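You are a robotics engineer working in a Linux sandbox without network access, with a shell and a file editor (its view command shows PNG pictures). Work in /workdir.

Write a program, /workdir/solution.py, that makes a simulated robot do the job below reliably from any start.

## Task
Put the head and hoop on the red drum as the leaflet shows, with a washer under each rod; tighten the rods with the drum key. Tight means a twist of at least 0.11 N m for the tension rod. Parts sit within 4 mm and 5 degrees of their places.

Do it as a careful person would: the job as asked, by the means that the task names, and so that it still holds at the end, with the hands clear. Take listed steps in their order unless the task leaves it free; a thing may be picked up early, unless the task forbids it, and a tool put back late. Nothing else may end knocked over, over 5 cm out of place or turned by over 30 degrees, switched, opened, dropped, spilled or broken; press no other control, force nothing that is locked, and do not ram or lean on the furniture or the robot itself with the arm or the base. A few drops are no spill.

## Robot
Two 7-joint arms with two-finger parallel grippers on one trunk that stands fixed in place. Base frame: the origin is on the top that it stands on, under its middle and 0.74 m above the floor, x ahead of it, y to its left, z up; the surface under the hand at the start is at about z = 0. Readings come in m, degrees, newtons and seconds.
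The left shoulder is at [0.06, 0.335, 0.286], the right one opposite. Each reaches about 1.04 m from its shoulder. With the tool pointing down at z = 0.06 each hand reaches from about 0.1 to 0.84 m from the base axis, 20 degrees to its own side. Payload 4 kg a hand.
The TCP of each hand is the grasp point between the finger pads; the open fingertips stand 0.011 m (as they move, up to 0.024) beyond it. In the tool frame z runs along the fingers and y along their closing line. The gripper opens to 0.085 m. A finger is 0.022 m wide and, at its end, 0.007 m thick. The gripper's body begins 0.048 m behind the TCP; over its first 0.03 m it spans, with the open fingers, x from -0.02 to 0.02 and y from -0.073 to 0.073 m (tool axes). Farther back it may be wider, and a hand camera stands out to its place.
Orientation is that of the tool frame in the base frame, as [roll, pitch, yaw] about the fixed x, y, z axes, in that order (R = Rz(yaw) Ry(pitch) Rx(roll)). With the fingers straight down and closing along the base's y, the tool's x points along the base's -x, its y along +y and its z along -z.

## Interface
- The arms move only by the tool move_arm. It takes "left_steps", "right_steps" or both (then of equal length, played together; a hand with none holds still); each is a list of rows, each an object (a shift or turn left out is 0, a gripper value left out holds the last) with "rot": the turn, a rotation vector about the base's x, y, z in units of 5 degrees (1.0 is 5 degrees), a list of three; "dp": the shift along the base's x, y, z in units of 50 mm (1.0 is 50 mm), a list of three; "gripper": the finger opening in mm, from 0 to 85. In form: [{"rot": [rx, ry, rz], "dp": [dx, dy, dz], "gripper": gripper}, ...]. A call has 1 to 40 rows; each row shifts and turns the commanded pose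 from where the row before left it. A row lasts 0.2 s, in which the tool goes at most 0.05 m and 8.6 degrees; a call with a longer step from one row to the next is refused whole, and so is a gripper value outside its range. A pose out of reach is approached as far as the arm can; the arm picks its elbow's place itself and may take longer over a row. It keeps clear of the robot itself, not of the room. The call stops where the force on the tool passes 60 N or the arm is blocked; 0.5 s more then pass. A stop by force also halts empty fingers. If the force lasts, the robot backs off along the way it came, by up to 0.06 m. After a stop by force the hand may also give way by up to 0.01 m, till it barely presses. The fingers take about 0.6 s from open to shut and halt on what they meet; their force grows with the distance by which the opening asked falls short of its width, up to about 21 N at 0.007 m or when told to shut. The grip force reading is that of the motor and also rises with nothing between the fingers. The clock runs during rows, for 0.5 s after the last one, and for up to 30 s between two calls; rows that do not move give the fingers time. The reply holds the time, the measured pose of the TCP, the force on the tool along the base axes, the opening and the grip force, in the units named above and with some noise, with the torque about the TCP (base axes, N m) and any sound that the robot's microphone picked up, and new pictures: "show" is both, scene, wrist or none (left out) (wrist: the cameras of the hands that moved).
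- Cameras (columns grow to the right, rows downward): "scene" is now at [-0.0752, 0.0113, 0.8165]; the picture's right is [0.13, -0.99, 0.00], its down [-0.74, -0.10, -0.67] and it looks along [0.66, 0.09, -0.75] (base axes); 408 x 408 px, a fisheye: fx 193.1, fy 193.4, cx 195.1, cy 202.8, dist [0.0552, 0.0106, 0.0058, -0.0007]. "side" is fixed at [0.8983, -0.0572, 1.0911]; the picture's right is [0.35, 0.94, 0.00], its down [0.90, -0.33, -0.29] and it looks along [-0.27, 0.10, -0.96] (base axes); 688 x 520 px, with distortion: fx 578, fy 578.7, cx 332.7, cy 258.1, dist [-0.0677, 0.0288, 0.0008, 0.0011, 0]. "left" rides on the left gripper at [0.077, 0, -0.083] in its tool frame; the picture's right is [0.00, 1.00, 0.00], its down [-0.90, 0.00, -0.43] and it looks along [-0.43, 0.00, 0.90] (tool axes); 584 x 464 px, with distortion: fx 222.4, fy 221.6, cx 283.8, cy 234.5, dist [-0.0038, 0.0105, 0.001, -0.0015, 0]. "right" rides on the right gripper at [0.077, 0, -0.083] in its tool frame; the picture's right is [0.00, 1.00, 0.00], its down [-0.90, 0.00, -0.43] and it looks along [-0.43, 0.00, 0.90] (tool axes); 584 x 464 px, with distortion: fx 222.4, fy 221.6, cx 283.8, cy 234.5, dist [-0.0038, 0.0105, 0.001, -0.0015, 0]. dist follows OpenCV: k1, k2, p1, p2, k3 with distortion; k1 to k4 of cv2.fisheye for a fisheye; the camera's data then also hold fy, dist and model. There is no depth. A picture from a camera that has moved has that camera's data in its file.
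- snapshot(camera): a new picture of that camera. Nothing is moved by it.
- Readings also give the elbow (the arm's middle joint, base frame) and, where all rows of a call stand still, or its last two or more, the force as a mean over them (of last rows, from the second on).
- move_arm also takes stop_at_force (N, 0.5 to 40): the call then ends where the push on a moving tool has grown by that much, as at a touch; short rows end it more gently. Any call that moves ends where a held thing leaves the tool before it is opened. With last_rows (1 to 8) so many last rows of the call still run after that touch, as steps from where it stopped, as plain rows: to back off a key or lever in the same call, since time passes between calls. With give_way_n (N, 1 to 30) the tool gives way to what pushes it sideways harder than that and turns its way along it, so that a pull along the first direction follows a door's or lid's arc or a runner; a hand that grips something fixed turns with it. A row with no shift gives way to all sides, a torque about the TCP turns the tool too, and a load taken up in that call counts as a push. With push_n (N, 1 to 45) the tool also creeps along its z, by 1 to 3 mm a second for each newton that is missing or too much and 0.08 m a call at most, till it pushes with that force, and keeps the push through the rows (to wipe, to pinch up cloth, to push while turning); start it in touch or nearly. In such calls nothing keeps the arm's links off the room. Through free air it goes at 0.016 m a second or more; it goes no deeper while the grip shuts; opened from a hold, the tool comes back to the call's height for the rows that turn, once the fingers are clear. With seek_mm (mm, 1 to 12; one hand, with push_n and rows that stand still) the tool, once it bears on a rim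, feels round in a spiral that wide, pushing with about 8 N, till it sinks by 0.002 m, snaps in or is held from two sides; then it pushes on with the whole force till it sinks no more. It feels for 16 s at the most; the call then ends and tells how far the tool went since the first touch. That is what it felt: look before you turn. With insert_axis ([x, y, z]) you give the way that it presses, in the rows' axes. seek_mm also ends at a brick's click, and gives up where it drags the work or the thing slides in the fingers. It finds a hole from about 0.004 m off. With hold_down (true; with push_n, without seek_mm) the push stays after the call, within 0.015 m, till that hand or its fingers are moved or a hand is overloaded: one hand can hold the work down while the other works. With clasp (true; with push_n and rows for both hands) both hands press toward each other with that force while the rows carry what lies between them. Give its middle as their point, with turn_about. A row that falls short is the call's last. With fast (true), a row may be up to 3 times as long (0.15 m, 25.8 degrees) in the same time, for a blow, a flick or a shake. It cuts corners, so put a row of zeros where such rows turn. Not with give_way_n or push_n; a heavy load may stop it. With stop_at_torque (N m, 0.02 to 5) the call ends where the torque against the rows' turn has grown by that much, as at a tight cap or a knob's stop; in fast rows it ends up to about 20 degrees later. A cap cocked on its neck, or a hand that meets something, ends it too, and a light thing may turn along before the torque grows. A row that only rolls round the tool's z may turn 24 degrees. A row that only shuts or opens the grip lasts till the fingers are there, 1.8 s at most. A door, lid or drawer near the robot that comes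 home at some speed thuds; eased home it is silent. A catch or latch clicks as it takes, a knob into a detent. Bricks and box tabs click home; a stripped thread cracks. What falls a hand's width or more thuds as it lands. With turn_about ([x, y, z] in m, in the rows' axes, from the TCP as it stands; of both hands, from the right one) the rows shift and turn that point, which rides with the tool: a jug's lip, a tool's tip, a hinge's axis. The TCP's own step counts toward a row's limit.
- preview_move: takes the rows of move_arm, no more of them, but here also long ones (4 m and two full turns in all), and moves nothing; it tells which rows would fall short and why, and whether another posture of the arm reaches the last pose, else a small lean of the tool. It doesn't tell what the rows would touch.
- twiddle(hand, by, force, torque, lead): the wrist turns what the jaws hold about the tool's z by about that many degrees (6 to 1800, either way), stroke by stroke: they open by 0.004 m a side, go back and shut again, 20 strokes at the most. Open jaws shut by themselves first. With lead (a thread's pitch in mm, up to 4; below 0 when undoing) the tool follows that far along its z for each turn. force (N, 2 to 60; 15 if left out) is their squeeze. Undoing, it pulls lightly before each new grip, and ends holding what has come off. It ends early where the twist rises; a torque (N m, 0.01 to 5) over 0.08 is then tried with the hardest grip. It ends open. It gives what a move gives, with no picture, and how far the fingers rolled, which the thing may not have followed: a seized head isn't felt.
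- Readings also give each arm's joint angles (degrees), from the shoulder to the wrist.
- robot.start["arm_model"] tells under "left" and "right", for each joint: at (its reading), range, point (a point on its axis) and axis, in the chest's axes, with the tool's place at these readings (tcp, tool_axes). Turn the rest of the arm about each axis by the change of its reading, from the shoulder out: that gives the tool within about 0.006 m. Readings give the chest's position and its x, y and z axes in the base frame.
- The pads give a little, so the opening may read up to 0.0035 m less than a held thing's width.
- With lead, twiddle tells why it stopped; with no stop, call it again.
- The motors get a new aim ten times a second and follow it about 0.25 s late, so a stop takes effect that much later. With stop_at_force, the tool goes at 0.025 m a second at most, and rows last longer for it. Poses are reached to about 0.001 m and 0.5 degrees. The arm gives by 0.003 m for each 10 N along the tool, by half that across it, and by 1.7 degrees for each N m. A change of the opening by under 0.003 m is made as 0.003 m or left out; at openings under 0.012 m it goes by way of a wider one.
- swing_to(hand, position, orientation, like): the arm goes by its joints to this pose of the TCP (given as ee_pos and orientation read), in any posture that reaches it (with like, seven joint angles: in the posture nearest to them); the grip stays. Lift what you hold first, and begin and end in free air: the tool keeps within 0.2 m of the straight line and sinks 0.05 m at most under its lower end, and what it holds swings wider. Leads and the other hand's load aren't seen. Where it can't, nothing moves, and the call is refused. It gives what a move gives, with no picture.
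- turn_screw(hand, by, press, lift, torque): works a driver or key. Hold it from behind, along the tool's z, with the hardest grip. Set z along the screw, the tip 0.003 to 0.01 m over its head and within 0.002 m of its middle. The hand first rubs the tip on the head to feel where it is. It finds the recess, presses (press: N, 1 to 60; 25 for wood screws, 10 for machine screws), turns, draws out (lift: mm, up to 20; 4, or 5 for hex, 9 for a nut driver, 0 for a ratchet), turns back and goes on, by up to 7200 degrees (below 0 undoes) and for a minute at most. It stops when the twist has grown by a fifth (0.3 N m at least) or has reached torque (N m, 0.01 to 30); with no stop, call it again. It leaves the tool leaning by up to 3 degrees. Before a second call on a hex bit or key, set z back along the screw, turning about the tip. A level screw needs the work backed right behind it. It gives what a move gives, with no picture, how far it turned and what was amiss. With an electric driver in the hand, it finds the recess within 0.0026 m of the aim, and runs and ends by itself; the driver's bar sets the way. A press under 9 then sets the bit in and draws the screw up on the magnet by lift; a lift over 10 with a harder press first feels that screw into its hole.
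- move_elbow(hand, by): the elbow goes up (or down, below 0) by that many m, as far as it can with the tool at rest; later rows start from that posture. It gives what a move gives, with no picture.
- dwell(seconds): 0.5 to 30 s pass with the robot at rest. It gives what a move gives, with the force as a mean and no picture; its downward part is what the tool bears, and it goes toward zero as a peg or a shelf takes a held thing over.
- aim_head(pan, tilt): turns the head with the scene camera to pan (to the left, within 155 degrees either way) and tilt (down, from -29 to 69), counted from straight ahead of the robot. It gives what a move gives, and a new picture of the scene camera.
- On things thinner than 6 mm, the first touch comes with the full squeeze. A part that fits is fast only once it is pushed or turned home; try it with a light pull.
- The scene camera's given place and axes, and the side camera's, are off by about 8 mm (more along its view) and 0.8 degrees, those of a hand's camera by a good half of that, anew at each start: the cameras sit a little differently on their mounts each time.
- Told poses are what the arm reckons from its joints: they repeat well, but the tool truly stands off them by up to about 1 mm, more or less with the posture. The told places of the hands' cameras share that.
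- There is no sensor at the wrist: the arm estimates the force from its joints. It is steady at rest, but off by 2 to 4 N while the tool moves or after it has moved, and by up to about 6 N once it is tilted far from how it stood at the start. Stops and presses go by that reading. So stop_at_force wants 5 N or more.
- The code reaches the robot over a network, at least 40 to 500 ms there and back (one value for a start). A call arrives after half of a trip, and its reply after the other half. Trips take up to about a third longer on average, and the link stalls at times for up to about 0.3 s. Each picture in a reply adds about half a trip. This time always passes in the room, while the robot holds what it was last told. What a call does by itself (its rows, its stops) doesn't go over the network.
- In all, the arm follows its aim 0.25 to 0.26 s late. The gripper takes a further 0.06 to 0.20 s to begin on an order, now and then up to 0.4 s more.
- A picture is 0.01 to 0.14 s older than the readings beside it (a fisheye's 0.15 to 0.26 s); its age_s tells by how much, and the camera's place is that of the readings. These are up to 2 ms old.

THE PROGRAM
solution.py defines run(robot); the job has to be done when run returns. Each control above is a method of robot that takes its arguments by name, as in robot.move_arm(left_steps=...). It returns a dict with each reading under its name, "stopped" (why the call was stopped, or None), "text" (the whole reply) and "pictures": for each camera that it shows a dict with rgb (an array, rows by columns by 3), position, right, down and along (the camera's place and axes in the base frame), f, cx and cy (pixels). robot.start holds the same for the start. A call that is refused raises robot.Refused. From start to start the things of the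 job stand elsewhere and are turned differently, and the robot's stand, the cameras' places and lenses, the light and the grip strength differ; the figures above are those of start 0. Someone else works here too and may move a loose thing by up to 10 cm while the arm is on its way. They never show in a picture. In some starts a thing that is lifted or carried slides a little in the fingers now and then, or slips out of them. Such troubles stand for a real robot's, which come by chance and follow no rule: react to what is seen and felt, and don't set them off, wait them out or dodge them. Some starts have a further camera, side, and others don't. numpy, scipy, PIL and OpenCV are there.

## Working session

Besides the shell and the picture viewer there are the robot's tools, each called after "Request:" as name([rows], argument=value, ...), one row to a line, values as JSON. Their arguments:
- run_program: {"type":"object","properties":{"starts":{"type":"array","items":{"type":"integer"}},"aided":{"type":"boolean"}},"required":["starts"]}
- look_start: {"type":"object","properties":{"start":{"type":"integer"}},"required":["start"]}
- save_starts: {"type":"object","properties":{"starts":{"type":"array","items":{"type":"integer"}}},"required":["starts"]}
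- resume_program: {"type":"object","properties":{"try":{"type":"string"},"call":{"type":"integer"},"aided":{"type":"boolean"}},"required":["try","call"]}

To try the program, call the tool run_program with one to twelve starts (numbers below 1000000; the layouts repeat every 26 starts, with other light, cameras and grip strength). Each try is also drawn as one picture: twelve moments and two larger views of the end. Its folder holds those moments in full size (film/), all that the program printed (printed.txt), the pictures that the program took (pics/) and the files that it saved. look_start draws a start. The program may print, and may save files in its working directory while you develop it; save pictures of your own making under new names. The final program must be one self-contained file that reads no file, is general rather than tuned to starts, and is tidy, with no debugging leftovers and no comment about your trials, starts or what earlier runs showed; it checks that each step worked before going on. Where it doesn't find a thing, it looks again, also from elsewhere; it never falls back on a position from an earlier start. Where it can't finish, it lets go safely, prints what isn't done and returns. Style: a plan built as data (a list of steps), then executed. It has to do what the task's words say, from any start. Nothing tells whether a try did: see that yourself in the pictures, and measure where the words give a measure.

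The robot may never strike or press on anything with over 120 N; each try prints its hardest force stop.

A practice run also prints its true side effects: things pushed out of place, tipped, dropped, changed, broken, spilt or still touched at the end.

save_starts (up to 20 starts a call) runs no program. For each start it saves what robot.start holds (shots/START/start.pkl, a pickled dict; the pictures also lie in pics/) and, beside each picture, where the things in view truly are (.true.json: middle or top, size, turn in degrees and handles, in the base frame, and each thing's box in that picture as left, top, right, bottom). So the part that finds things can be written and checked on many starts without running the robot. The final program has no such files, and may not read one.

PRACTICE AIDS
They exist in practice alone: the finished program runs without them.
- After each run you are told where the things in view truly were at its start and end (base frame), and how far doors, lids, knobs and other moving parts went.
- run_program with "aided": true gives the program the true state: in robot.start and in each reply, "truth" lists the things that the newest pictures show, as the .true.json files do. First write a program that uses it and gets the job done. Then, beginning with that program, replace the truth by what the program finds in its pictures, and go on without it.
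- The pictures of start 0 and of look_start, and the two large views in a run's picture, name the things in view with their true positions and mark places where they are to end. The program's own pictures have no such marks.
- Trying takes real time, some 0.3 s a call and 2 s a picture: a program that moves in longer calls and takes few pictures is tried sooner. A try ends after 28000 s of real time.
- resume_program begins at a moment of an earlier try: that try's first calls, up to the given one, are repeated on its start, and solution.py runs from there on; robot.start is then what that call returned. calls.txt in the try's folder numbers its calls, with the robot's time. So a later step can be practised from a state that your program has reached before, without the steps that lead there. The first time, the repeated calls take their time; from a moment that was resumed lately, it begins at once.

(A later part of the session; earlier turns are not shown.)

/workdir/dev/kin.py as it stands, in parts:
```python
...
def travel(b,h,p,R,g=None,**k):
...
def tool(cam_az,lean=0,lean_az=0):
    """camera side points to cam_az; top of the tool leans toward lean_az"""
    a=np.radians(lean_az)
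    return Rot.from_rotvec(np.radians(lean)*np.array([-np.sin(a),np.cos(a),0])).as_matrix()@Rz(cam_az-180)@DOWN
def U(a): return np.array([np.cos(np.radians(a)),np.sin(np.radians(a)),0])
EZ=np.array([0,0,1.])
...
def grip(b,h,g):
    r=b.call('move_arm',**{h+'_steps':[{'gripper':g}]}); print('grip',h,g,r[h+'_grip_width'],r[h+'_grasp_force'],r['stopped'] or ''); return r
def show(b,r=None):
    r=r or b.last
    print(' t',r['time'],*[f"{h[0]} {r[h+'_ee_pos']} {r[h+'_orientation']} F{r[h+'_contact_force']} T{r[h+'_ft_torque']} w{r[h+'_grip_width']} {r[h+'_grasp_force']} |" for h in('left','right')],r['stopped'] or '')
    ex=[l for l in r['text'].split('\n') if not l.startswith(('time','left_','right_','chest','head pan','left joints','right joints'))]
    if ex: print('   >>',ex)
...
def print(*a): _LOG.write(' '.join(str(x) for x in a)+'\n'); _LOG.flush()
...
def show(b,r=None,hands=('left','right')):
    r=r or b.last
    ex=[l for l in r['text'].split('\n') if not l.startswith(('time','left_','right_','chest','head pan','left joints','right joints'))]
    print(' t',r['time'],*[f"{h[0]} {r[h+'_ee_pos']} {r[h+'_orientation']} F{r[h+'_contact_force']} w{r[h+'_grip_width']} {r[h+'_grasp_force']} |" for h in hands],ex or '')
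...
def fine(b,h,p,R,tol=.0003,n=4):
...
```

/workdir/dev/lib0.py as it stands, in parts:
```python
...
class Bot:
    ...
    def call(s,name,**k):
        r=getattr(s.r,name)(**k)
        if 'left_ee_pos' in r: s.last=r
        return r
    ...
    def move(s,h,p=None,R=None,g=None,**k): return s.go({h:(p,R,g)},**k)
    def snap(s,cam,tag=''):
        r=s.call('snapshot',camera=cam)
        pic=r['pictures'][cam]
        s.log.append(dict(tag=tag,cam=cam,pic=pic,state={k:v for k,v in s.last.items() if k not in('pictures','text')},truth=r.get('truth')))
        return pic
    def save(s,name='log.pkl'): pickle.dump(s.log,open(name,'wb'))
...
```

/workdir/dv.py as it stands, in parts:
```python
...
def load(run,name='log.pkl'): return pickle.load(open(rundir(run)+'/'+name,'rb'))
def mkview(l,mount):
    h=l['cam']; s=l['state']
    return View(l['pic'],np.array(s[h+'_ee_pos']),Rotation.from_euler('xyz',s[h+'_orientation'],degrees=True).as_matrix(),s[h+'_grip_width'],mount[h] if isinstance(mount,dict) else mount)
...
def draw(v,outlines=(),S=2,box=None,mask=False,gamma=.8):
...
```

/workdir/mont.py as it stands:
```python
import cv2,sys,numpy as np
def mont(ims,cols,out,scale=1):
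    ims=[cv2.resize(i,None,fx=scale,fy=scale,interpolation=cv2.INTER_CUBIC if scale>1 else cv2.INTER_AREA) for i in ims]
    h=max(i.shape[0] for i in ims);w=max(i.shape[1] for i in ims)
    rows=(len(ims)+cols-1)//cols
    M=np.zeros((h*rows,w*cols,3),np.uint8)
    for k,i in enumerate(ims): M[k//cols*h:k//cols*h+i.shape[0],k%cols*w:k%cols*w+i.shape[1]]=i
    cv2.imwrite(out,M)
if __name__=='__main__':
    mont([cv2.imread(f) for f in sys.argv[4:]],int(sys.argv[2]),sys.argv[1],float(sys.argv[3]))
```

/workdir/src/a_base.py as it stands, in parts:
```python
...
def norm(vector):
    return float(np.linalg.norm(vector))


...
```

View /workdir/v/a.png

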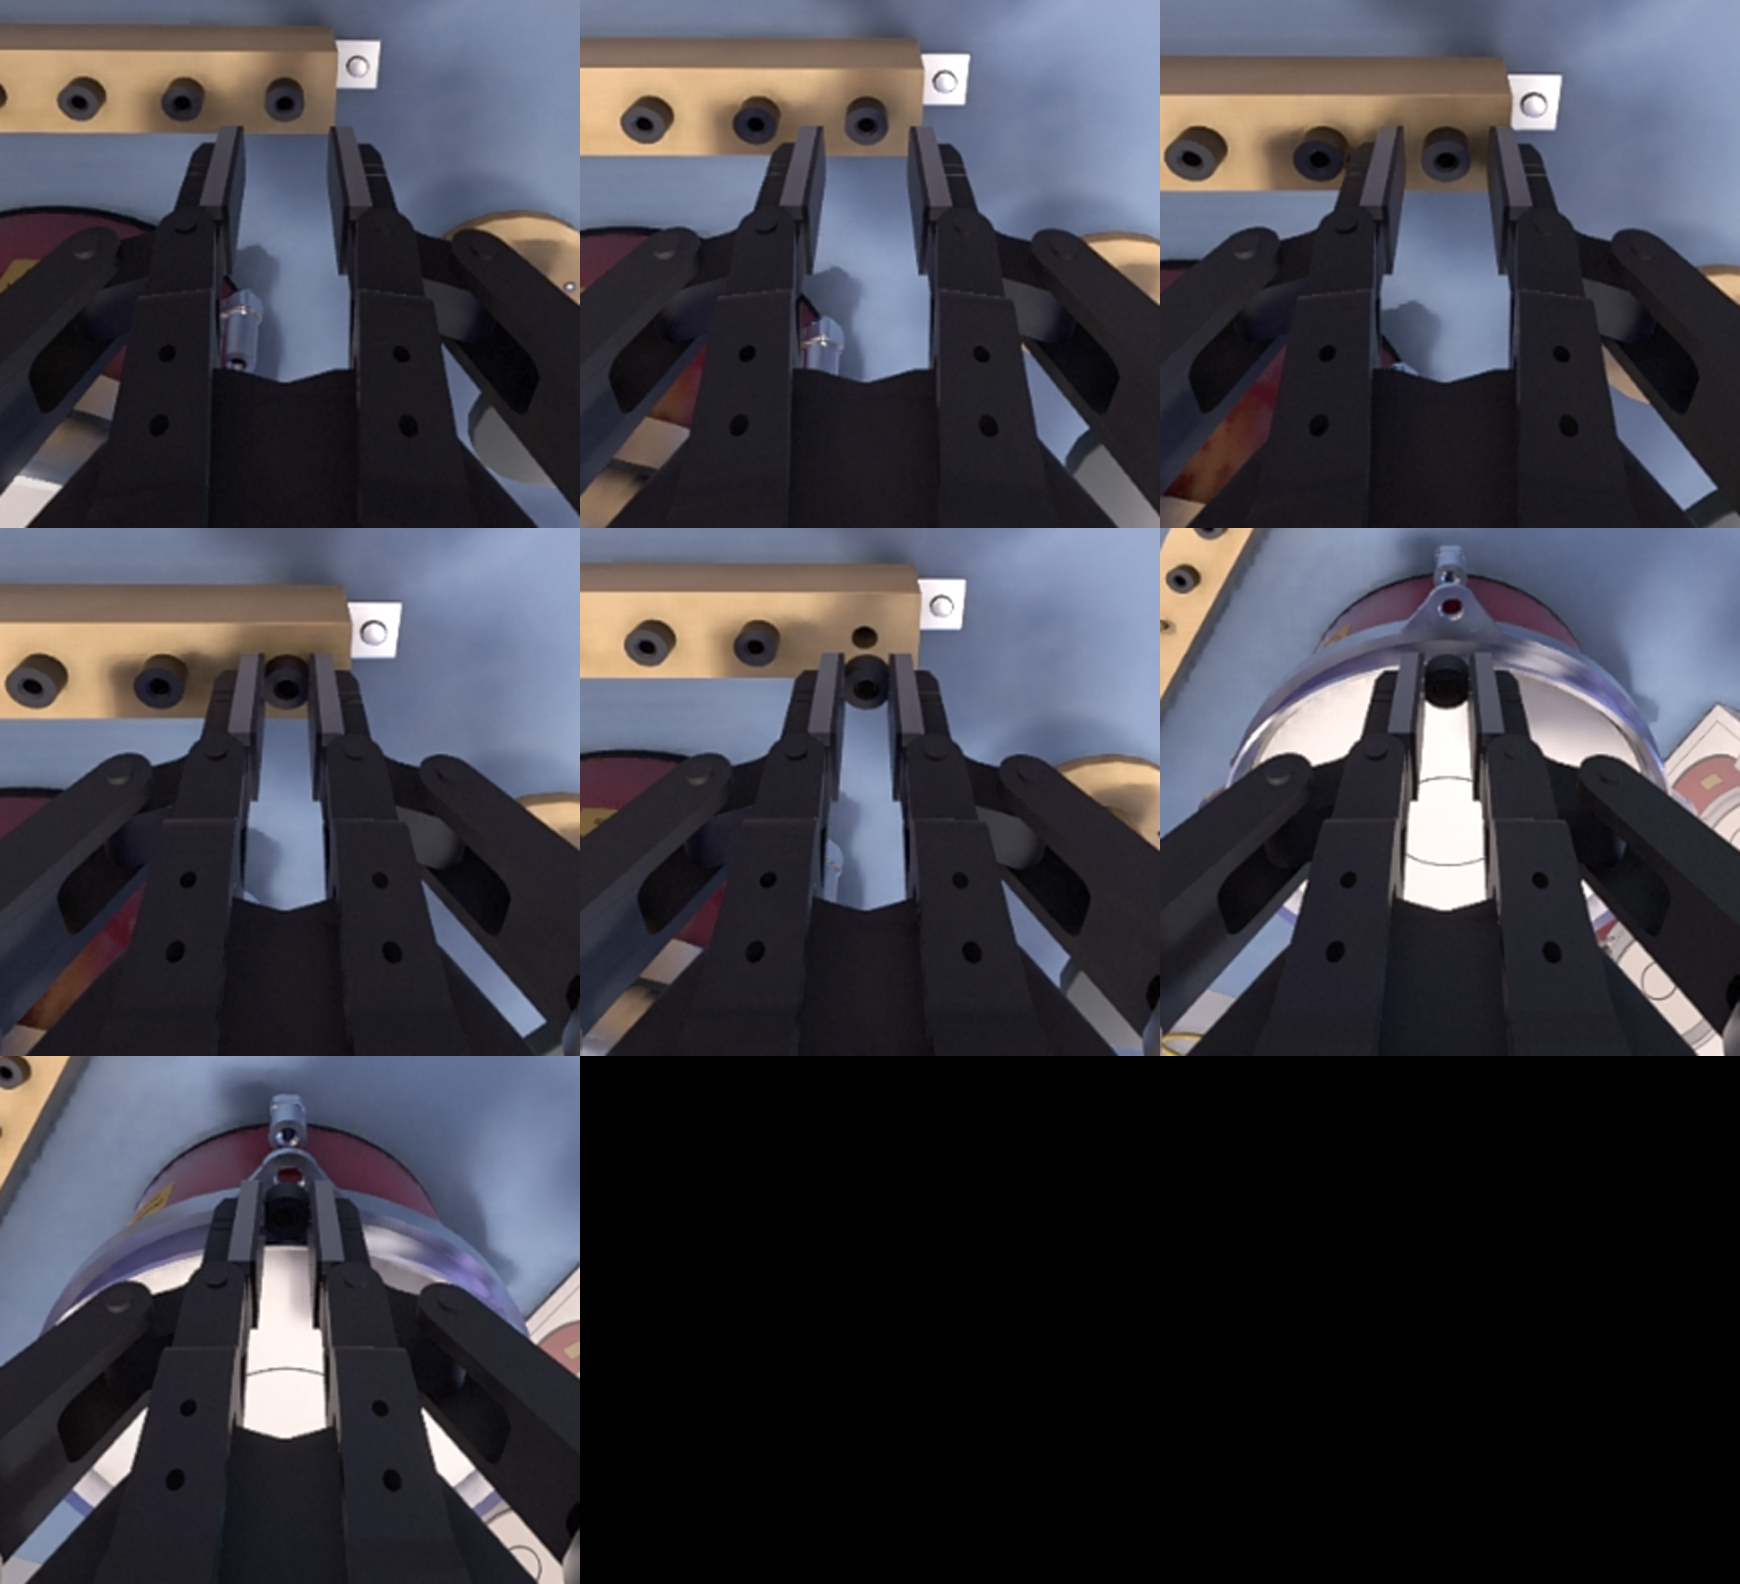

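```bash
cd /workdir; tail -1 runs/012_start0/calls.txt; cat > dev/e10.py <<'E'
def near(b,name,p):
    r=b.call('snapshot',camera='side'); T=r['truth']+b.call('snapshot',camera='right')['truth']
    T=[t for t in T if t['name']==name]
    t=min(T,key=lambda t:np.linalg.norm(np.array(t['centre'][:2])-p[:2])); print('   T',name,t['centre'],t['yaw'],t['tilt'],t['foot_top_z'])
def run(robot):
    b=Bot(robot); b.call('dwell',seconds=.5)
    S=np.array([.5107,-.0496,0]); R=['right']
    a=-55; c=S+U(a)*.123
    b.move('right',c+EZ*.114,tool(a),step=.002,stop_at_force=6); show(b,hands=R); near(b,'sleeved washer',c); b.snap('right','w_down')
    grip(b,'right',24); near(b,'sleeved washer',c); b.snap('right','w_open')
    b.move('right',c+EZ*.17,step=.01); near(b,'sleeved washer',c); b.snap('right','w_done')
    W=np.array([.694,-.018,0])
    travel(b,'right',W+EZ*.17,tool(0),g=20); 
    b.move('right',W+EZ*.11,tool(0)); b.snap('right','r_above')
    fine(b,'right',W+EZ*.09,tool(0)); b.snap('right','r_near')
    b.move('right',W+EZ*(.0515+.024),tool(0),step=.004); show(b,hands=R); b.snap('right','r_at')
    grip(b,'right',0); show(b,hands=R); b.snap('right','r_held'); near(b,'tension rod',W)
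    b.move('right',W+EZ*.125,step=.004); b.snap('right','r_up');near(b,'tension rod',W); show(b,hands=R)
    b.move('right',W+EZ*.22)
    travel(b,'right',c+EZ*.21,tool(a)); b.snap('right','e_above'); near(b,'tension rod',c)
    fine(b,'right',c+EZ*.185,tool(a)); b.snap('right','e_near'); near(b,'tension rod',c); show(b,hands=R)
    b.move('right',c+EZ*.150,tool(a),step=.002,stop_at_force=6); show(b,hands=R); near(b,'tension rod',c); b.snap('right','r_half')
    b.move('right',c+EZ*.130,tool(a),step=.002,stop_at_force=6); show(b,hands=R); near(b,'tension rod',c); b.snap('right','r_down')
    b.save()
E
cat dev/lib0.py dev/kin.py dev/e10.py > solution.py
```

```text
180 222.7 s snapshot
```

Request:
resume_program(try="runs/012_start0", call=180, aided=true)

```text
start 0: the program ran to its end; ended at 261 s after 51 calls; force stops 0; side effects: tom rod0 is still touched; picture: runs/013_start0/film.png
truly, at the start (base frame, m): drum shell middle [0.511, -0.05, 0.05], turned 80.0 degrees; drum head middle [0.56, -0.295, 0.069], turned 90.0 degrees; drum hoop middle [0.556, 0.313, 0.015], turned -84.0 degrees; sleeved washer middle [0.694, -0.17, 0.033], turned 90.0 degrees; sleeved washer middle [0.694, -0.132, 0.033], turned 90.0 degrees; sleeved washer middle [0.694, -0.094, 0.033], turned 90.0 degrees; sleeved washer middle [0.694, -0.056, 0.033], turned 90.0 degrees; tension rod middle [0.694, -0.018, 0.03], turned 90.0 degrees; tension rod middle [0.694, 0.02, 0.03], turned 90.0 degrees; tension rod middle [0.694, 0.058, 0.03], turned 90.0 degrees; tension rod middle [0.694, 0.096, 0.03], turned 90.0 degrees; leaflet middle [0.224, 0.027, 0.133], turned 100.0 degrees; drum key middle [0.694, 0.145, 0.05], turned -180.0 degrees
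truly, at the end (base frame, m): drum shell middle [0.511, -0.05, 0.05], turned 80.0 degrees; drum head middle [0.511, -0.051, 0.093], turned 90.0 degrees; drum hoop middle [0.511, -0.05, 0.098], turned -10.0 degrees; sleeved washer middle [0.581, -0.15, 0.097], turned 34.0 degrees; sleeved washer middle [0.694, -0.132, 0.033], turned 90.0 degrees; sleeved washer middle [0.694, -0.094, 0.033], turned 90.0 degrees; sleeved washer middle [0.694, -0.056, 0.033], turned 90.0 degrees; tension rod middle [0.581, -0.15, 0.09], turned 35.0 degrees; tension rod middle [0.694, 0.02, 0.03], turned 90.0 degrees; tension rod middle [0.694, 0.058, 0.03], turned 90.0 degrees; tension rod middle [0.694, 0.096, 0.03], turned 90.0 degrees; drum key middle [0.694, 0.145, 0.05], turned -180.0 degrees; yellow patch lead middle [0.415, 0.532, 0.004]; yellow patch plug middle [0.276, 0.508, 0.008], turned -90.0 degrees; yellow patch plug middle [0.276, 0.556, 0.008], turned -90.0 degrees; leaflet middle [0.224, 0.027, 0.133], turned 100.0 degrees
```

```bash
cd /workdir; cat runs/013_start0/out.txt | cut -c1-220; python3 - <<'E'
from dv import *
L=load('013'); V=[mkview(l,M0) for l in L]
ims=[draw(v,[],2.4,(205,190,365,380)) for v in V]
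mont(ims,4,'v/a.png')
print([l['tag'] for l in L])
E
```

```text
t=226.6 right at [ 0.5818 -0.15    0.1226] err [0.6 0.4 8.6] 0.22 F [0.2, 0.9, 1.2] w 0.014 20.8 stopped in row 11 (right hand): the force on the tool changed by as much as was asked; the commanded pose now lies on the r
 t 226.6 r [0.5818, -0.15, 0.1226] [179.8, 0.0, -54.9] F[0.2, 0.9, 1.2] w0.014 20.8 | ["stopped in row 11 (right hand): the force on the tool changed by as much as was asked; the commanded pose now lies on the row's line
   T sleeved washer [0.582, -0.151, 0.1] 35.0 0 [0.094, 0.105]
grip right 24 0.0243 0.1 
   T sleeved washer [0.58, -0.15, 0.097] 35.0 0 [0.091, 0.102]
t=229.6 right at [ 0.5809 -0.1507  0.1702] err [-0.3 -0.3  0.2] 0.0 F [-0.2, -1.3, -0.6] w 0.0243 0.1 
   T sleeved washer [0.58, -0.15, 0.097] 35.0 0 [0.091, 0.102]
t=232.2 right at [ 0.6937 -0.0176  0.1702] err [-0.3  0.4  0.2] 0.25 F [-1.2, 2.1, 0.0] 
t=233.1 right at [ 0.6947 -0.0184  0.1106] err [ 0.7 -0.4  0.6] 0.32 F [-0.4, 2.8, 0.0] w 0.0205 0.1 
fine 3 [ 0.2 -0.4  0.6]
t=239.2 right at [ 0.6942 -0.0176  0.0747] err [ 0.2  0.4 -0.8] 0.32 F [-0.7, 1.3, -0.2] w 0.0205 0.1 
 t 239.2 r [0.6942, -0.0176, 0.0747] [-179.9, 0.0, 0.3] F[-0.7, 1.3, -0.2] w0.0205 0.1 | 
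grip right 0 0.0051 19.1 
 t 240.5 r [0.6943, -0.0176, 0.0751] [-179.9, 0.0, 0.2] F[-0.8, 1.4, 0.1] w0.0051 19.1 | 
   T tension rod [0.694, -0.018, 0.03] 90.0 0 [0.0, 0.06]
t=243.9 right at [ 0.6943 -0.0173  0.1244] err [ 0.3  0.7 -0.6] 0.1 F [1.0, 1.3, -1.9] w 0.0051 19.1 
   T tension rod [0.694, -0.018, 0.08] 90.0 0 [0.05, 0.11]
 t 243.9 r [0.6943, -0.0173, 0.1244] [-179.9, 0.0, 0.3] F[1.0, 1.3, -1.9] w0.0051 19.1 | 
t=246.2 right at [ 0.6925 -0.0185  0.1909] err [ -1.5  -0.5 -29.1] 0.55 F [0.9, 1.0, -2.1] w 0.0051 19.0 
t=248.6 right at [ 0.5812 -0.1504  0.2098] err [-0.  -0.  -0.2] 0.3 F [0.5, 1.1, -1.4] 
   T tension rod [0.581, -0.15, 0.165] 35.0 0 [0.135, 0.195]
fine 3 [-0.1 -0.6  0.2]
   T tension rod [0.581, -0.151, 0.14] 35.0 0 [0.11, 0.17]
 t 253.5 r [0.5811, -0.151, 0.1852] [179.9, -0.3, -55.1] F[-0.5, -0.1, -1.8] w0.0051 19.7 | 
t=257.9 right at [ 0.5817 -0.1505  0.1496] err [ 0.5 -0.1 -0.4] 0.46 F [0.7, 0.3, -0.4] w 0.0051 18.6 
 t 257.9 r [0.5817, -0.1505, 0.1496] [-179.9, 0.2, -54.6] F[0.7, 0.3, -0.4] w0.0051 18.6 | 
   T tension rod [0.581, -0.15, 0.104] 35.0 0 [0.074, 0.135]
t=260.8 right at [ 0.5817 -0.151   0.1345] err [ 0.5 -0.6  4.5] 0.3 F [0.7, -0.2, 0.8] w 0.0051 19.1 stopped in row 10 (right hand): the force on the tool changed by as much as was asked; the commanded pose now lies on t
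 t 260.8 r [0.5817, -0.151, 0.1345] [-179.8, 0.2, -55.1] F[0.7, -0.2, 0.8] w0.0051 19.1 | ["stopped in row 10 (right hand): the force on the tool changed by as much as was asked; the commanded pose now lies on the row's 
   T tension rod [0.581, -0.15, 0.09] 35.0 0 [0.06, 0.12]
['w_down', 'w_open', 'w_done', 'r_above', 'r_near', 'r_at', 'r_held', 'r_up', 'e_above', 'e_near', 'r_half', 'r_down']
```

View /workdir/v/a.png

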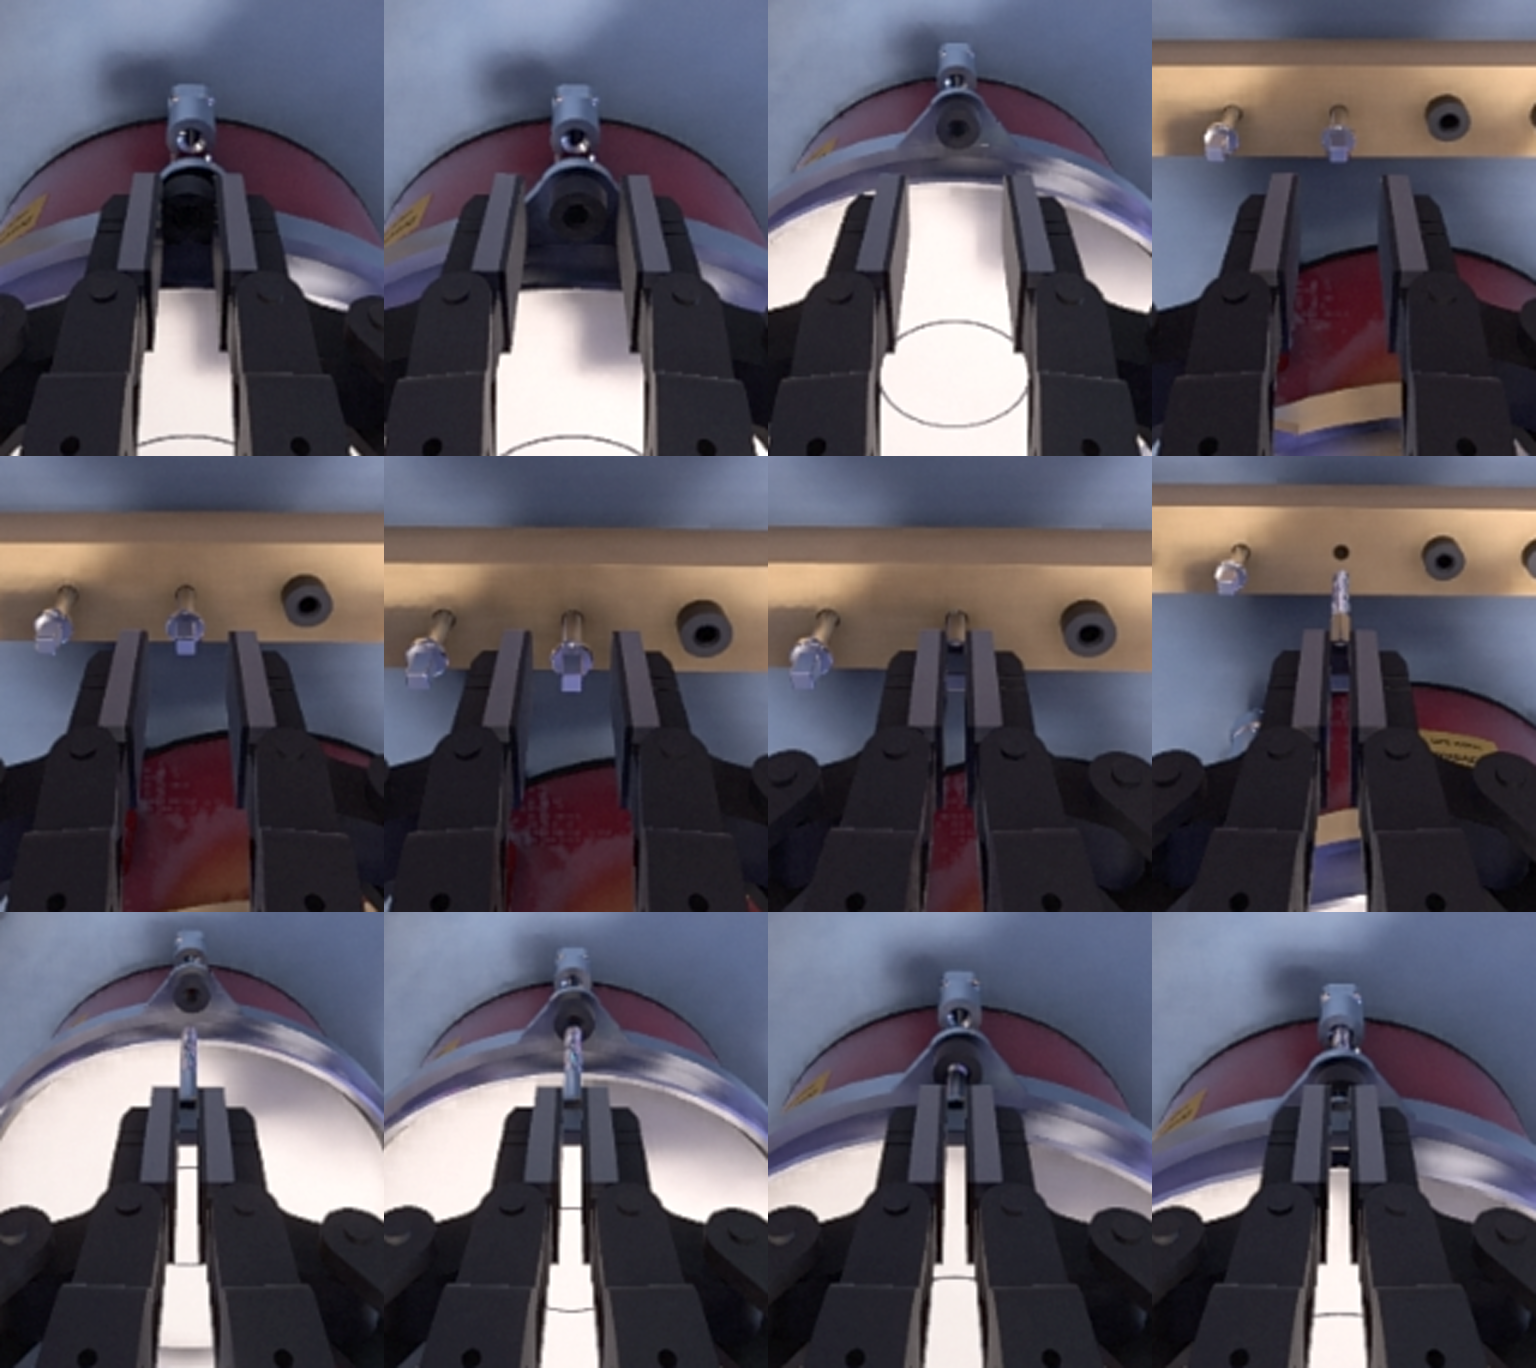

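```bash
cd /workdir; tail -1 runs/013_start0/calls.txt; cat >> dev/kin.py <<'E'
def near(b,name,p,cam='right'):
    r=b.call('snapshot',camera='side'); T=r['truth']+b.call('snapshot',camera=cam)['truth']
    T=[t for t in T if t['name']==name]
    if not T: print('   T none',name); return
    t=min(T,key=lambda t:np.linalg.norm(np.array(t['centre'][:2])-p[:2])); print('   T',name,t['centre'],t['yaw'],t['tilt'],t['foot_top_z'])
E
cat > dev/e11.py <<'E'
def run(robot):
    b=Bot(robot); b.call('dwell',seconds=.5)
    S=np.array([.5107,-.0496,0]); R=['right']; Lf=['left']
    a=-55; c=S+U(a)*.123
    grip(b,'right',16); near(b,'tension rod',c); b.snap('right','r_open')
    b.move('right',c+EZ*.17,step=.01); near(b,'tension rod',c); b.snap('right','r_done')
    W=np.array([.694,-.132,0])
    travel(b,'right',W+EZ*.17,tool(0),g=26); b.move('right',W+EZ*.075,tool(0))
    b.move('right',W+EZ*(.0315+.024),tool(0),step=.004); grip(b,'right',0)
    b.move('right',W+EZ*.08,step=.004); b.move('right',W+EZ*.17)
    a=35; c=S+U(a)*.123
    travel(b,'right',c+EZ*.17,tool(a)); fine(b,'right',c+EZ*.135,tool(a))
    b.move('right',c+EZ*.114,tool(a),step=.002,stop_at_force=6); show(b,hands=R); near(b,'sleeved washer',c)
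    grip(b,'right',24); b.move('right',c+EZ*.17,step=.01); near(b,'sleeved washer',c)
    travel(b,'right',[.5,-.35,.25],tool(0))
    W=np.array([.694,.020,0]); h='left'
    travel(b,h,[.66,.06,.2],tool(0),g=20); travel(b,h,W+EZ*.12,tool(0))
    fine(b,h,W+EZ*.09,tool(0))
    b.move(h,W+EZ*(.0515+.024),tool(0),step=.004); grip(b,h,0); near(b,'tension rod',W,h)
    b.move(h,W+EZ*.125,step=.004); b.move(h,W+EZ*.2+[-.03,.02,0])
    travel(b,h,c+EZ*.2,tool(a)); fine(b,h,c+EZ*.185,tool(a)); near(b,'tension rod',c,h); b.snap(h,'e_near')
    b.move(h,c+EZ*.130,tool(a),step=.002,stop_at_force=6); show(b,hands=Lf); near(b,'tension rod',c,h)
    grip(b,h,16); b.move(h,c+EZ*.19,step=.01); near(b,'tension rod',c,h)
    W=np.array([.694,.145,0])
    travel(b,h,W+EZ*.17,tool(0),g=24); b.move(h,W+EZ*.11,tool(0)); b.snap(h,'k_above')
    fine(b,h,W+EZ*.10,tool(0))
    b.move(h,W+EZ*(.057+.024),tool(0),step=.004); b.snap(h,'k_at'); grip(b,h,0); b.snap(h,'k_held'); near(b,'drum key',W,h)
    b.move(h,W+EZ*.11,step=.004); b.snap(h,'k_up'); near(b,'drum key',W,h); show(b,hands=Lf); b.move(h,W+EZ*.2)
    travel(b,h,c+EZ*.2,tool(a)); b.snap(h,'k_over'); fine(b,h,c+EZ*(.126+.051),tool(a)); near(b,'drum key',c,h); b.snap(h,'k_near')
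    b.save()
E
cat dev/lib0.py dev/kin.py dev/e11.py > solution.py
```

```text
231 261.0 s snapshot
```

Request:
resume_program(try="runs/013_start0", call=231, aided=true)

```text
start 0: the program ran to its end; ended at 342 s after 82 calls; force stops 0; side effects: drum key is still touched; picture: runs/014_start0/film.png
truly, at the start (base frame, m): drum shell middle [0.511, -0.05, 0.05], turned 80.0 degrees; drum head middle [0.56, -0.295, 0.069], turned 90.0 degrees; drum hoop middle [0.556, 0.313, 0.015], turned -84.0 degrees; sleeved washer middle [0.694, -0.17, 0.033], turned 90.0 degrees; sleeved washer middle [0.694, -0.132, 0.033], turned 90.0 degrees; sleeved washer middle [0.694, -0.094, 0.033], turned 90.0 degrees; sleeved washer middle [0.694, -0.056, 0.033], turned 90.0 degrees; tension rod middle [0.694, -0.018, 0.03], turned 90.0 degrees; tension rod middle [0.694, 0.02, 0.03], turned 90.0 degrees; tension rod middle [0.694, 0.058, 0.03], turned 90.0 degrees; tension rod middle [0.694, 0.096, 0.03], turned 90.0 degrees; leaflet middle [0.224, 0.027, 0.133], turned 100.0 degrees; drum key middle [0.694, 0.145, 0.05], turned -180.0 degrees
truly, at the end (base frame, m): drum shell middle [0.511, -0.05, 0.05], turned 80.0 degrees; drum head middle [0.511, -0.051, 0.093], turned 90.0 degrees; drum hoop middle [0.51, -0.05, 0.098], turned -10.0 degrees; sleeved washer middle [0.581, -0.15, 0.097], turned 35.0 degrees; sleeved washer middle [0.611, 0.02, 0.097], turned 124.0 degrees; sleeved washer middle [0.694, -0.094, 0.033], turned 90.0 degrees; sleeved washer middle [0.694, -0.056, 0.033], turned 90.0 degrees; tension rod middle [0.581, -0.15, 0.09], turned 35.0 degrees; tension rod middle [0.611, 0.02, 0.09], turned 125.0 degrees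; tension rod middle [0.694, 0.058, 0.03], turned 90.0 degrees; tension rod middle [0.694, 0.096, 0.03], turned 90.0 degrees; drum key middle [0.61, 0.021, 0.14], turned -145.0 degrees; microphone barrel middle [0.34, -0.63, 0.052], turned -90.0 degrees; leaflet middle [0.224, 0.027, 0.133], turned 100.0 degrees
```

```bash
cd /workdir; grep -v "^t=" runs/014_start0/out.txt | cut -c1-160; tail -1 runs/014_start0/calls.txt; python3 - <<'E'
from dv import *
L=load('014'); V=[mkview(l,M0) for l in L]
ims=[draw(v,[],2.8,(215,190,355,340)) for v in V]
mont(ims,5,'v/a.png')
print([l['tag'] for l in L])
E
```

```text
grip right 16 0.0159 0.0 
   T tension rod [0.58, -0.151, 0.09] 35.0 0 [0.06, 0.12]
   T tension rod [0.58, -0.151, 0.09] 35.0 0 [0.06, 0.12]
grip right 0 0.014 21.0 
fine 3 [-0.3 -0.  -0.5]
 t 283.1 r [0.6114, 0.0213, 0.1224] [-179.9, -0.1, 35.0] F[-0.7, 1.0, -0.7] w0.014 20.9 | ["stopped in row 10 (right hand): the force on the tool changed by as 
   T sleeved washer [0.611, 0.021, 0.1] 125.0 1 [0.094, 0.105]
grip right 24 0.0243 0.0 
   T sleeved washer [0.61, 0.019, 0.097] 125.0 0 [0.091, 0.102]
fine 3 [-0.6 -0.7  0.6]
grip left 0 0.0057 18.5 
   T tension rod [0.694, 0.02, 0.03] 90.0 1 [0.0, 0.06]
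fine 3 [-0.1  0.2 -0.3]
   T tension rod [0.611, 0.021, 0.139] 125.0 1 [0.109, 0.169]
 t 317.0 l [0.6117, 0.0214, 0.1352] [179.9, 0.2, 35.0] F[0.2, 0.7, 0.3] w0.0051 19.0 | ["stopped in row 28 (left hand): the force on the tool changed by as much
   T tension rod [0.611, 0.02, 0.09] 125.0 0 [0.06, 0.12]
grip left 16 0.0159 0.0 
   T tension rod [0.611, 0.02, 0.09] 125.0 0 [0.06, 0.12]
fine 3 [0.  0.4 0.1]
grip left 0 0.0073 20.7 
   T drum key [0.694, 0.144, 0.05] 180.0 2 [0.03, 0.07]
   T drum key [0.693, 0.145, 0.07] 180.0 4 [0.049, 0.09]
 t 334.0 l [0.6939, 0.1444, 0.1091] [-179.8, 0.1, -0.3] F[1.5, 0.8, 0.4] w0.0073 20.7 | 
fine 3 [ 0.1 -0.   2.4]
   T drum key [0.61, 0.021, 0.14] -145.0 4 [0.119, 0.16]
313 342.0 s snapshot
['r_open', 'r_done', 'e_near', 'k_above', 'k_at', 'k_held', 'k_up', 'k_over', 'k_near']
```

View /workdir/v/a.png

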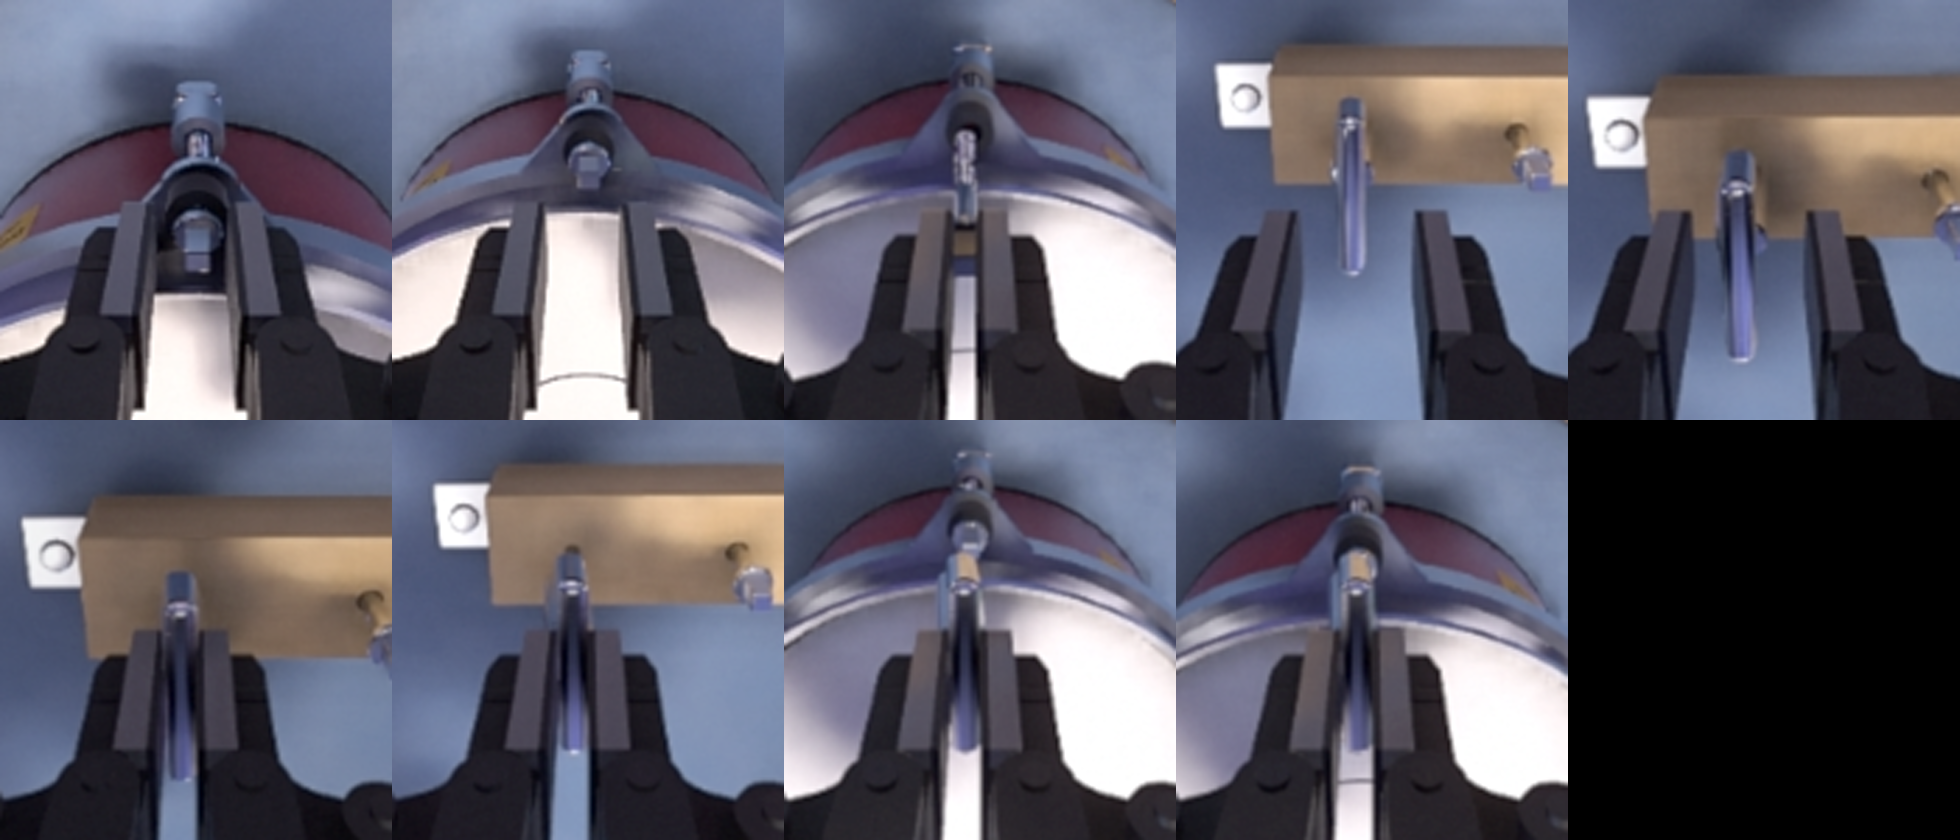

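```bash
cd /workdir; tail -14 runs/014_start0/out.txt | cut -c1-200; tail -25 runs/014_start0/calls.txt | tr '\n' ';'; python3 - <<'E'
from dv import *
L=load('014'); V=[mkview(l,M0) for l in L]
ims=[draw(v,[],7,(255,215,315,325),gamma=.6) for v in V[3:7]]
mont(ims,4,'v/a.png')
E
```

```text
   T tension rod [0.611, 0.02, 0.09] 125.0 0 [0.06, 0.12]
t=322.4 left at [0.6937 0.1449 0.17  ] err [-0.3 -0.1  0. ] 0.41 F [0.1, 0.8, 0.5] 
t=323.3 left at [0.6946 0.1445 0.1105] err [ 0.6 -0.5  0.5] 0.3 F [-0.1, 1.4, 0.4] w 0.024 0.1 
fine 3 [0.  0.4 0.1]
t=329.6 left at [0.6943 0.1442 0.0808] err [ 0.3 -0.8 -0.2] 0.44 F [0.3, 0.5, -0.1] w 0.024 0.1 
grip left 0 0.0073 20.7 
   T drum key [0.694, 0.144, 0.05] 180.0 2 [0.03, 0.07]
t=334.0 left at [0.6939 0.1444 0.1091] err [-0.1 -0.6 -0.9] 0.2 F [1.5, 0.8, 0.4] w 0.0073 20.7 
   T drum key [0.693, 0.145, 0.07] 180.0 4 [0.049, 0.09]
 t 334.0 l [0.6939, 0.1444, 0.1091] [-179.8, 0.1, -0.3] F[1.5, 0.8, 0.4] w0.0073 20.7 | 
t=335.4 left at [0.6942 0.1451 0.1996] err [ 0.2  0.1 -0.4] 0.14 F [-0.6, -0.3, -2.3] w 0.0073 20.7 
t=336.9 left at [0.6117 0.0217 0.2009] err [0.2 0.8 0.9] 0.36 F [1.5, 1.3, -1.5] 
fine 3 [ 0.1 -0.   2.4]
   T drum key [0.61, 0.021, 0.14] -145.0 4 [0.119, 0.16]
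289 323.4 s snapshot;290 324.6 s move_arm;291 325.7 s move_arm;292 326.9 s move_arm;293 328.0 s move_arm;294 329.6 s move_arm;295 329.6 s snapshot;296 330.8 s move_arm;297 330.9 s snapshot;298 330.9 s snapshot;299 331.0 s snapshot;300 334.0 s move_arm;301 334.0 s snapshot;302 334.1 s snapshot;303 334.2 s snapshot;304 335.4 s move_arm;305 336.9 s move_arm;306 337.0 s snapshot;307 338.3 s move_arm;308 339.5 s move_arm;309 340.6 s move_arm;310 341.8 s move_arm;311 341.8 s snapshot;312 341.9 s snapshot;313 342.0 s snapshot;
```

View /workdir/v/a.png

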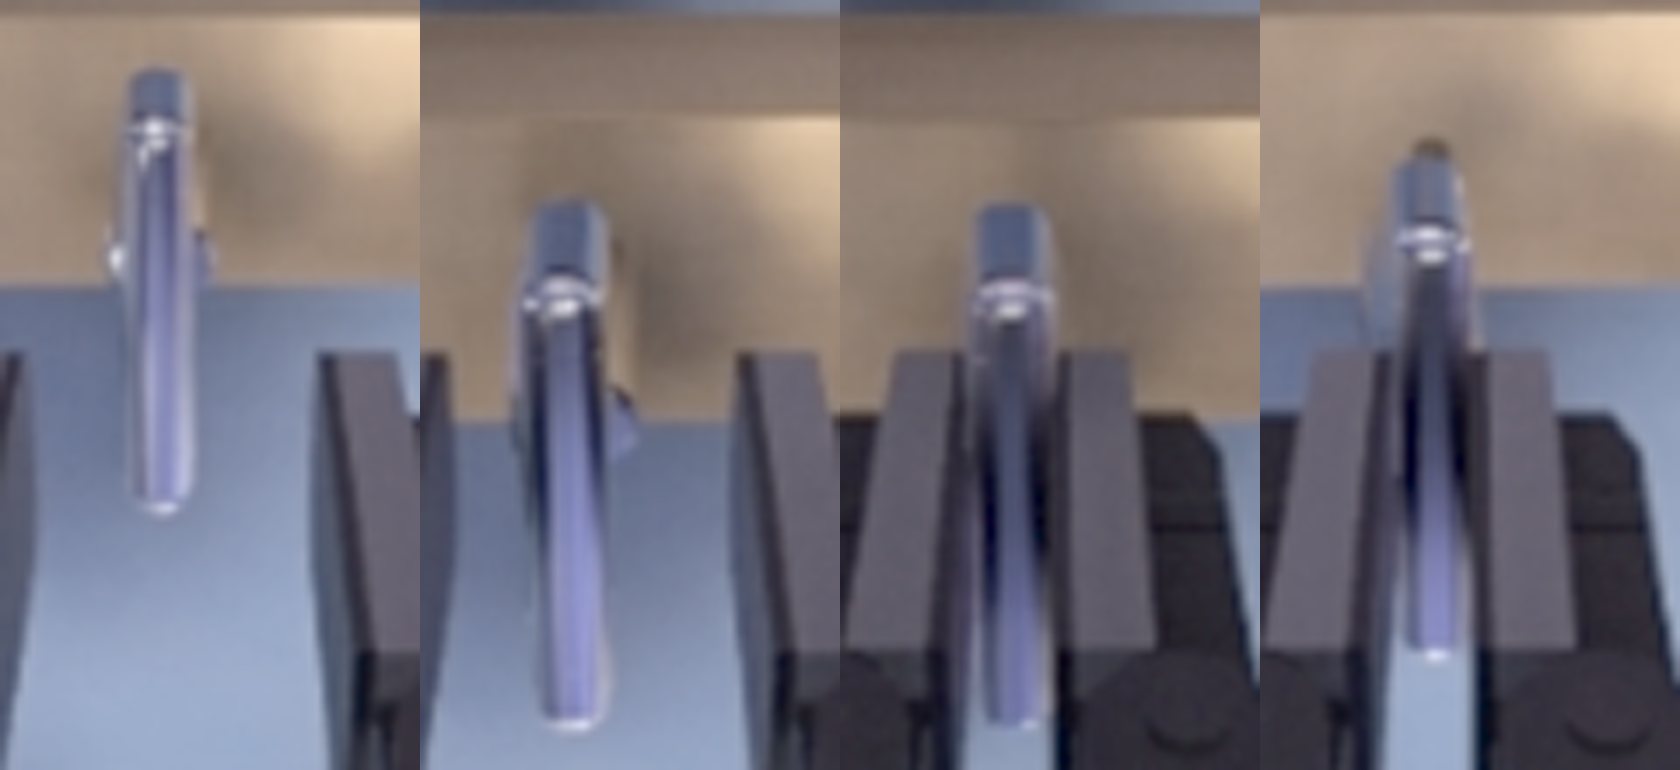

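```bash
cd /workdir; cat > dev/e12.py <<'E'
def run(robot):
    b=Bot(robot); b.call('dwell',seconds=.5)
    S=np.array([.5107,-.0496,0]); R=['right']; Lf=['left']; h='left'
    a=35; c=S+U(a)*.123
    W=np.array([.694,.1457,0])
    fine(b,h,W+EZ*(.057+.024),tool(0)); b.snap(h,'k_at'); grip(b,h,0); b.snap(h,'k_held'); near(b,'drum key',W,h); show(b,hands=Lf)
    for i in range(5):
        b.call('move_arm',left_steps=[{'dp':[0,0,.04]}]*2); show(b,hands=Lf); near(b,'drum key',W,h)
    b.snap(h,'k_up'); b.move(h,W+EZ*.2)
    travel(b,h,c+EZ*.2,tool(a)); b.snap(h,'k_over'); fine(b,h,c+EZ*(.126+.051),tool(a)); near(b,'drum key',c,h); b.snap(h,'k_near')
    for i in range(3):
        r=b.call('turn_screw',hand=h,by=3600,press=8,lift=12,torque=.15); show(b,hands=Lf); print(r['left_joint angles'],r['left_ft_torque'],[k for k in r if not k.startswith(('left','right'))]); near(b,'drum key',c,h); near(b,'tension rod',c,h); near(b,'drum shell',S,h); b.snap(h,'k_turned')
        break
    b.save()
E
cat dev/lib0.py dev/kin.py dev/e12.py > solution.py
```

```text
(no output)
```

Request:
resume_program(try="runs/014_start0", call=294, aided=true)

```text
start 0: the program ran to its end; ended at 410 s after 43 calls; force stops 0; side effects: drum key is still touched; picture: runs/015_start0/film.png
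truly, at the start (base frame, m): drum shell middle [0.511, -0.05, 0.05], turned 80.0 degrees; drum head middle [0.56, -0.295, 0.069], turned 90.0 degrees; drum hoop middle [0.556, 0.313, 0.015], turned -84.0 degrees; sleeved washer middle [0.694, -0.17, 0.033], turned 90.0 degrees; sleeved washer middle [0.694, -0.132, 0.033], turned 90.0 degrees; sleeved washer middle [0.694, -0.094, 0.033], turned 90.0 degrees; sleeved washer middle [0.694, -0.056, 0.033], turned 90.0 degrees; tension rod middle [0.694, -0.018, 0.03], turned 90.0 degrees; tension rod middle [0.694, 0.02, 0.03], turned 90.0 degrees; tension rod middle [0.694, 0.058, 0.03], turned 90.0 degrees; tension rod middle [0.694, 0.096, 0.03], turned 90.0 degrees; leaflet middle [0.224, 0.027, 0.133], turned 100.0 degrees; drum key middle [0.694, 0.145, 0.05], turned -180.0 degrees
truly, at the end (base frame, m): drum shell middle [0.511, -0.05, 0.05], turned 80.0 degrees; drum head middle [0.511, -0.051, 0.093], turned 90.0 degrees; drum hoop middle [0.51, -0.05, 0.098], turned -10.0 degrees; sleeved washer middle [0.581, -0.15, 0.097], turned 35.0 degrees; sleeved washer middle [0.611, 0.02, 0.097], turned 124.0 degrees; sleeved washer middle [0.694, -0.094, 0.033], turned 90.0 degrees; sleeved washer middle [0.694, -0.056, 0.033], turned 90.0 degrees; tension rod middle [0.581, -0.15, 0.09], turned 35.0 degrees; tension rod middle [0.611, 0.02, 0.089], turned -61.0 degrees; tension rod middle [0.694, 0.058, 0.03], turned 90.0 degrees; tension rod middle [0.694, 0.096, 0.03], turned 90.0 degrees; drum key middle [0.611, 0.021, 0.139], turned -146.0 degrees; microphone barrel middle [0.34, -0.63, 0.052], turned -90.0 degrees; leaflet middle [0.224, 0.027, 0.133], turned 100.0 degrees
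```

```bash
cd /workdir; grep -v "^t=" runs/015_start0/out.txt | cut -c1-700; tail -9 runs/015_start0/calls.txt
```

```text
fine 3 [0.4 0.  0.2]
grip left 0 0.0073 21.1 
   T drum key [0.694, 0.145, 0.05] -180.0 1 [0.03, 0.07]
 t 336.5 l [0.6943, 0.1456, 0.0812] [-180.0, 0.1, 0.0] F[0.3, 1.5, -1.4] w0.0073 21.1 | 
 t 337.7 l [0.694, 0.1453, 0.0855] [179.9, 0.1, 0.0] F[-0.1, 0.9, -1.5] w0.0073 20.5 | 
   T drum key [0.694, 0.145, 0.054] -180.0 1 [0.034, 0.075]
 t 338.8 l [0.6941, 0.1453, 0.089] [179.9, 0.0, 0.0] F[0.0, 0.5, -1.4] w0.0067 20.6 | 
   T drum key [0.694, 0.144, 0.058] -180.0 1 [0.038, 0.078]
 t 339.9 l [0.6938, 0.1453, 0.0935] [179.9, 0.0, 0.0] F[0.0, 1.3, -3.2] w0.0067 20.8 | 
   T drum key [0.693, 0.144, 0.063] -180.0 1 [0.043, 0.083]
 t 341.1 l [0.6934, 0.1454, 0.0972] [179.9, 0.0, 0.0] F[0.6, 1.6, -2.2] w0.0067 21.0 | 
   T drum key [0.693, 0.145, 0.066] -180.0 1 [0.046, 0.086]
 t 342.2 l [0.6943, 0.1457, 0.1012] [179.9, 0.1, 0.0] F[0.9, 0.9, -1.9] w0.0067 20.9 | 
   T drum key [0.694, 0.145, 0.07] -180.0 1 [0.05, 0.09]
fine 3 [0.1 0.2 0.2]
   T drum key [0.611, 0.02, 0.146] -145.0 1 [0.126, 0.166]
 t 409.2 l [0.6117, 0.0208, 0.1708] [-178.0, -2.7, 33.8] F[-1.1, 0.2, 5.6] w0.0067 21.1 | ['turned: 0.0', 'stopped: the bit has found no recess']
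[51.7, 60.0, 62.0, 52.6, -46.6, 88.1, -41.1] [0.1, 0.06, 0.02] ['stopped', 'text', 'time', 'chest position', 'chest axes', 'head pan, tilt', 'turned', 'truth', 'pictures']
   T drum key [0.611, 0.022, 0.139] -146.0 3 [0.118, 0.161]
   T tension rod [0.611, 0.02, 0.089] -61.0 0 [0.059, 0.119]
   T drum shell [0.511, -0.05, 0.05] 80.0 0 [0.0, 0.1]
329 350.5 s snapshot
330 409.2 s turn_screw
331 409.3 s snapshot
332 409.4 s snapshot
333 409.4 s snapshot
334 409.5 s snapshot
335 409.6 s snapshot
336 409.7 s snapshot
337 409.8 s snapshot
```

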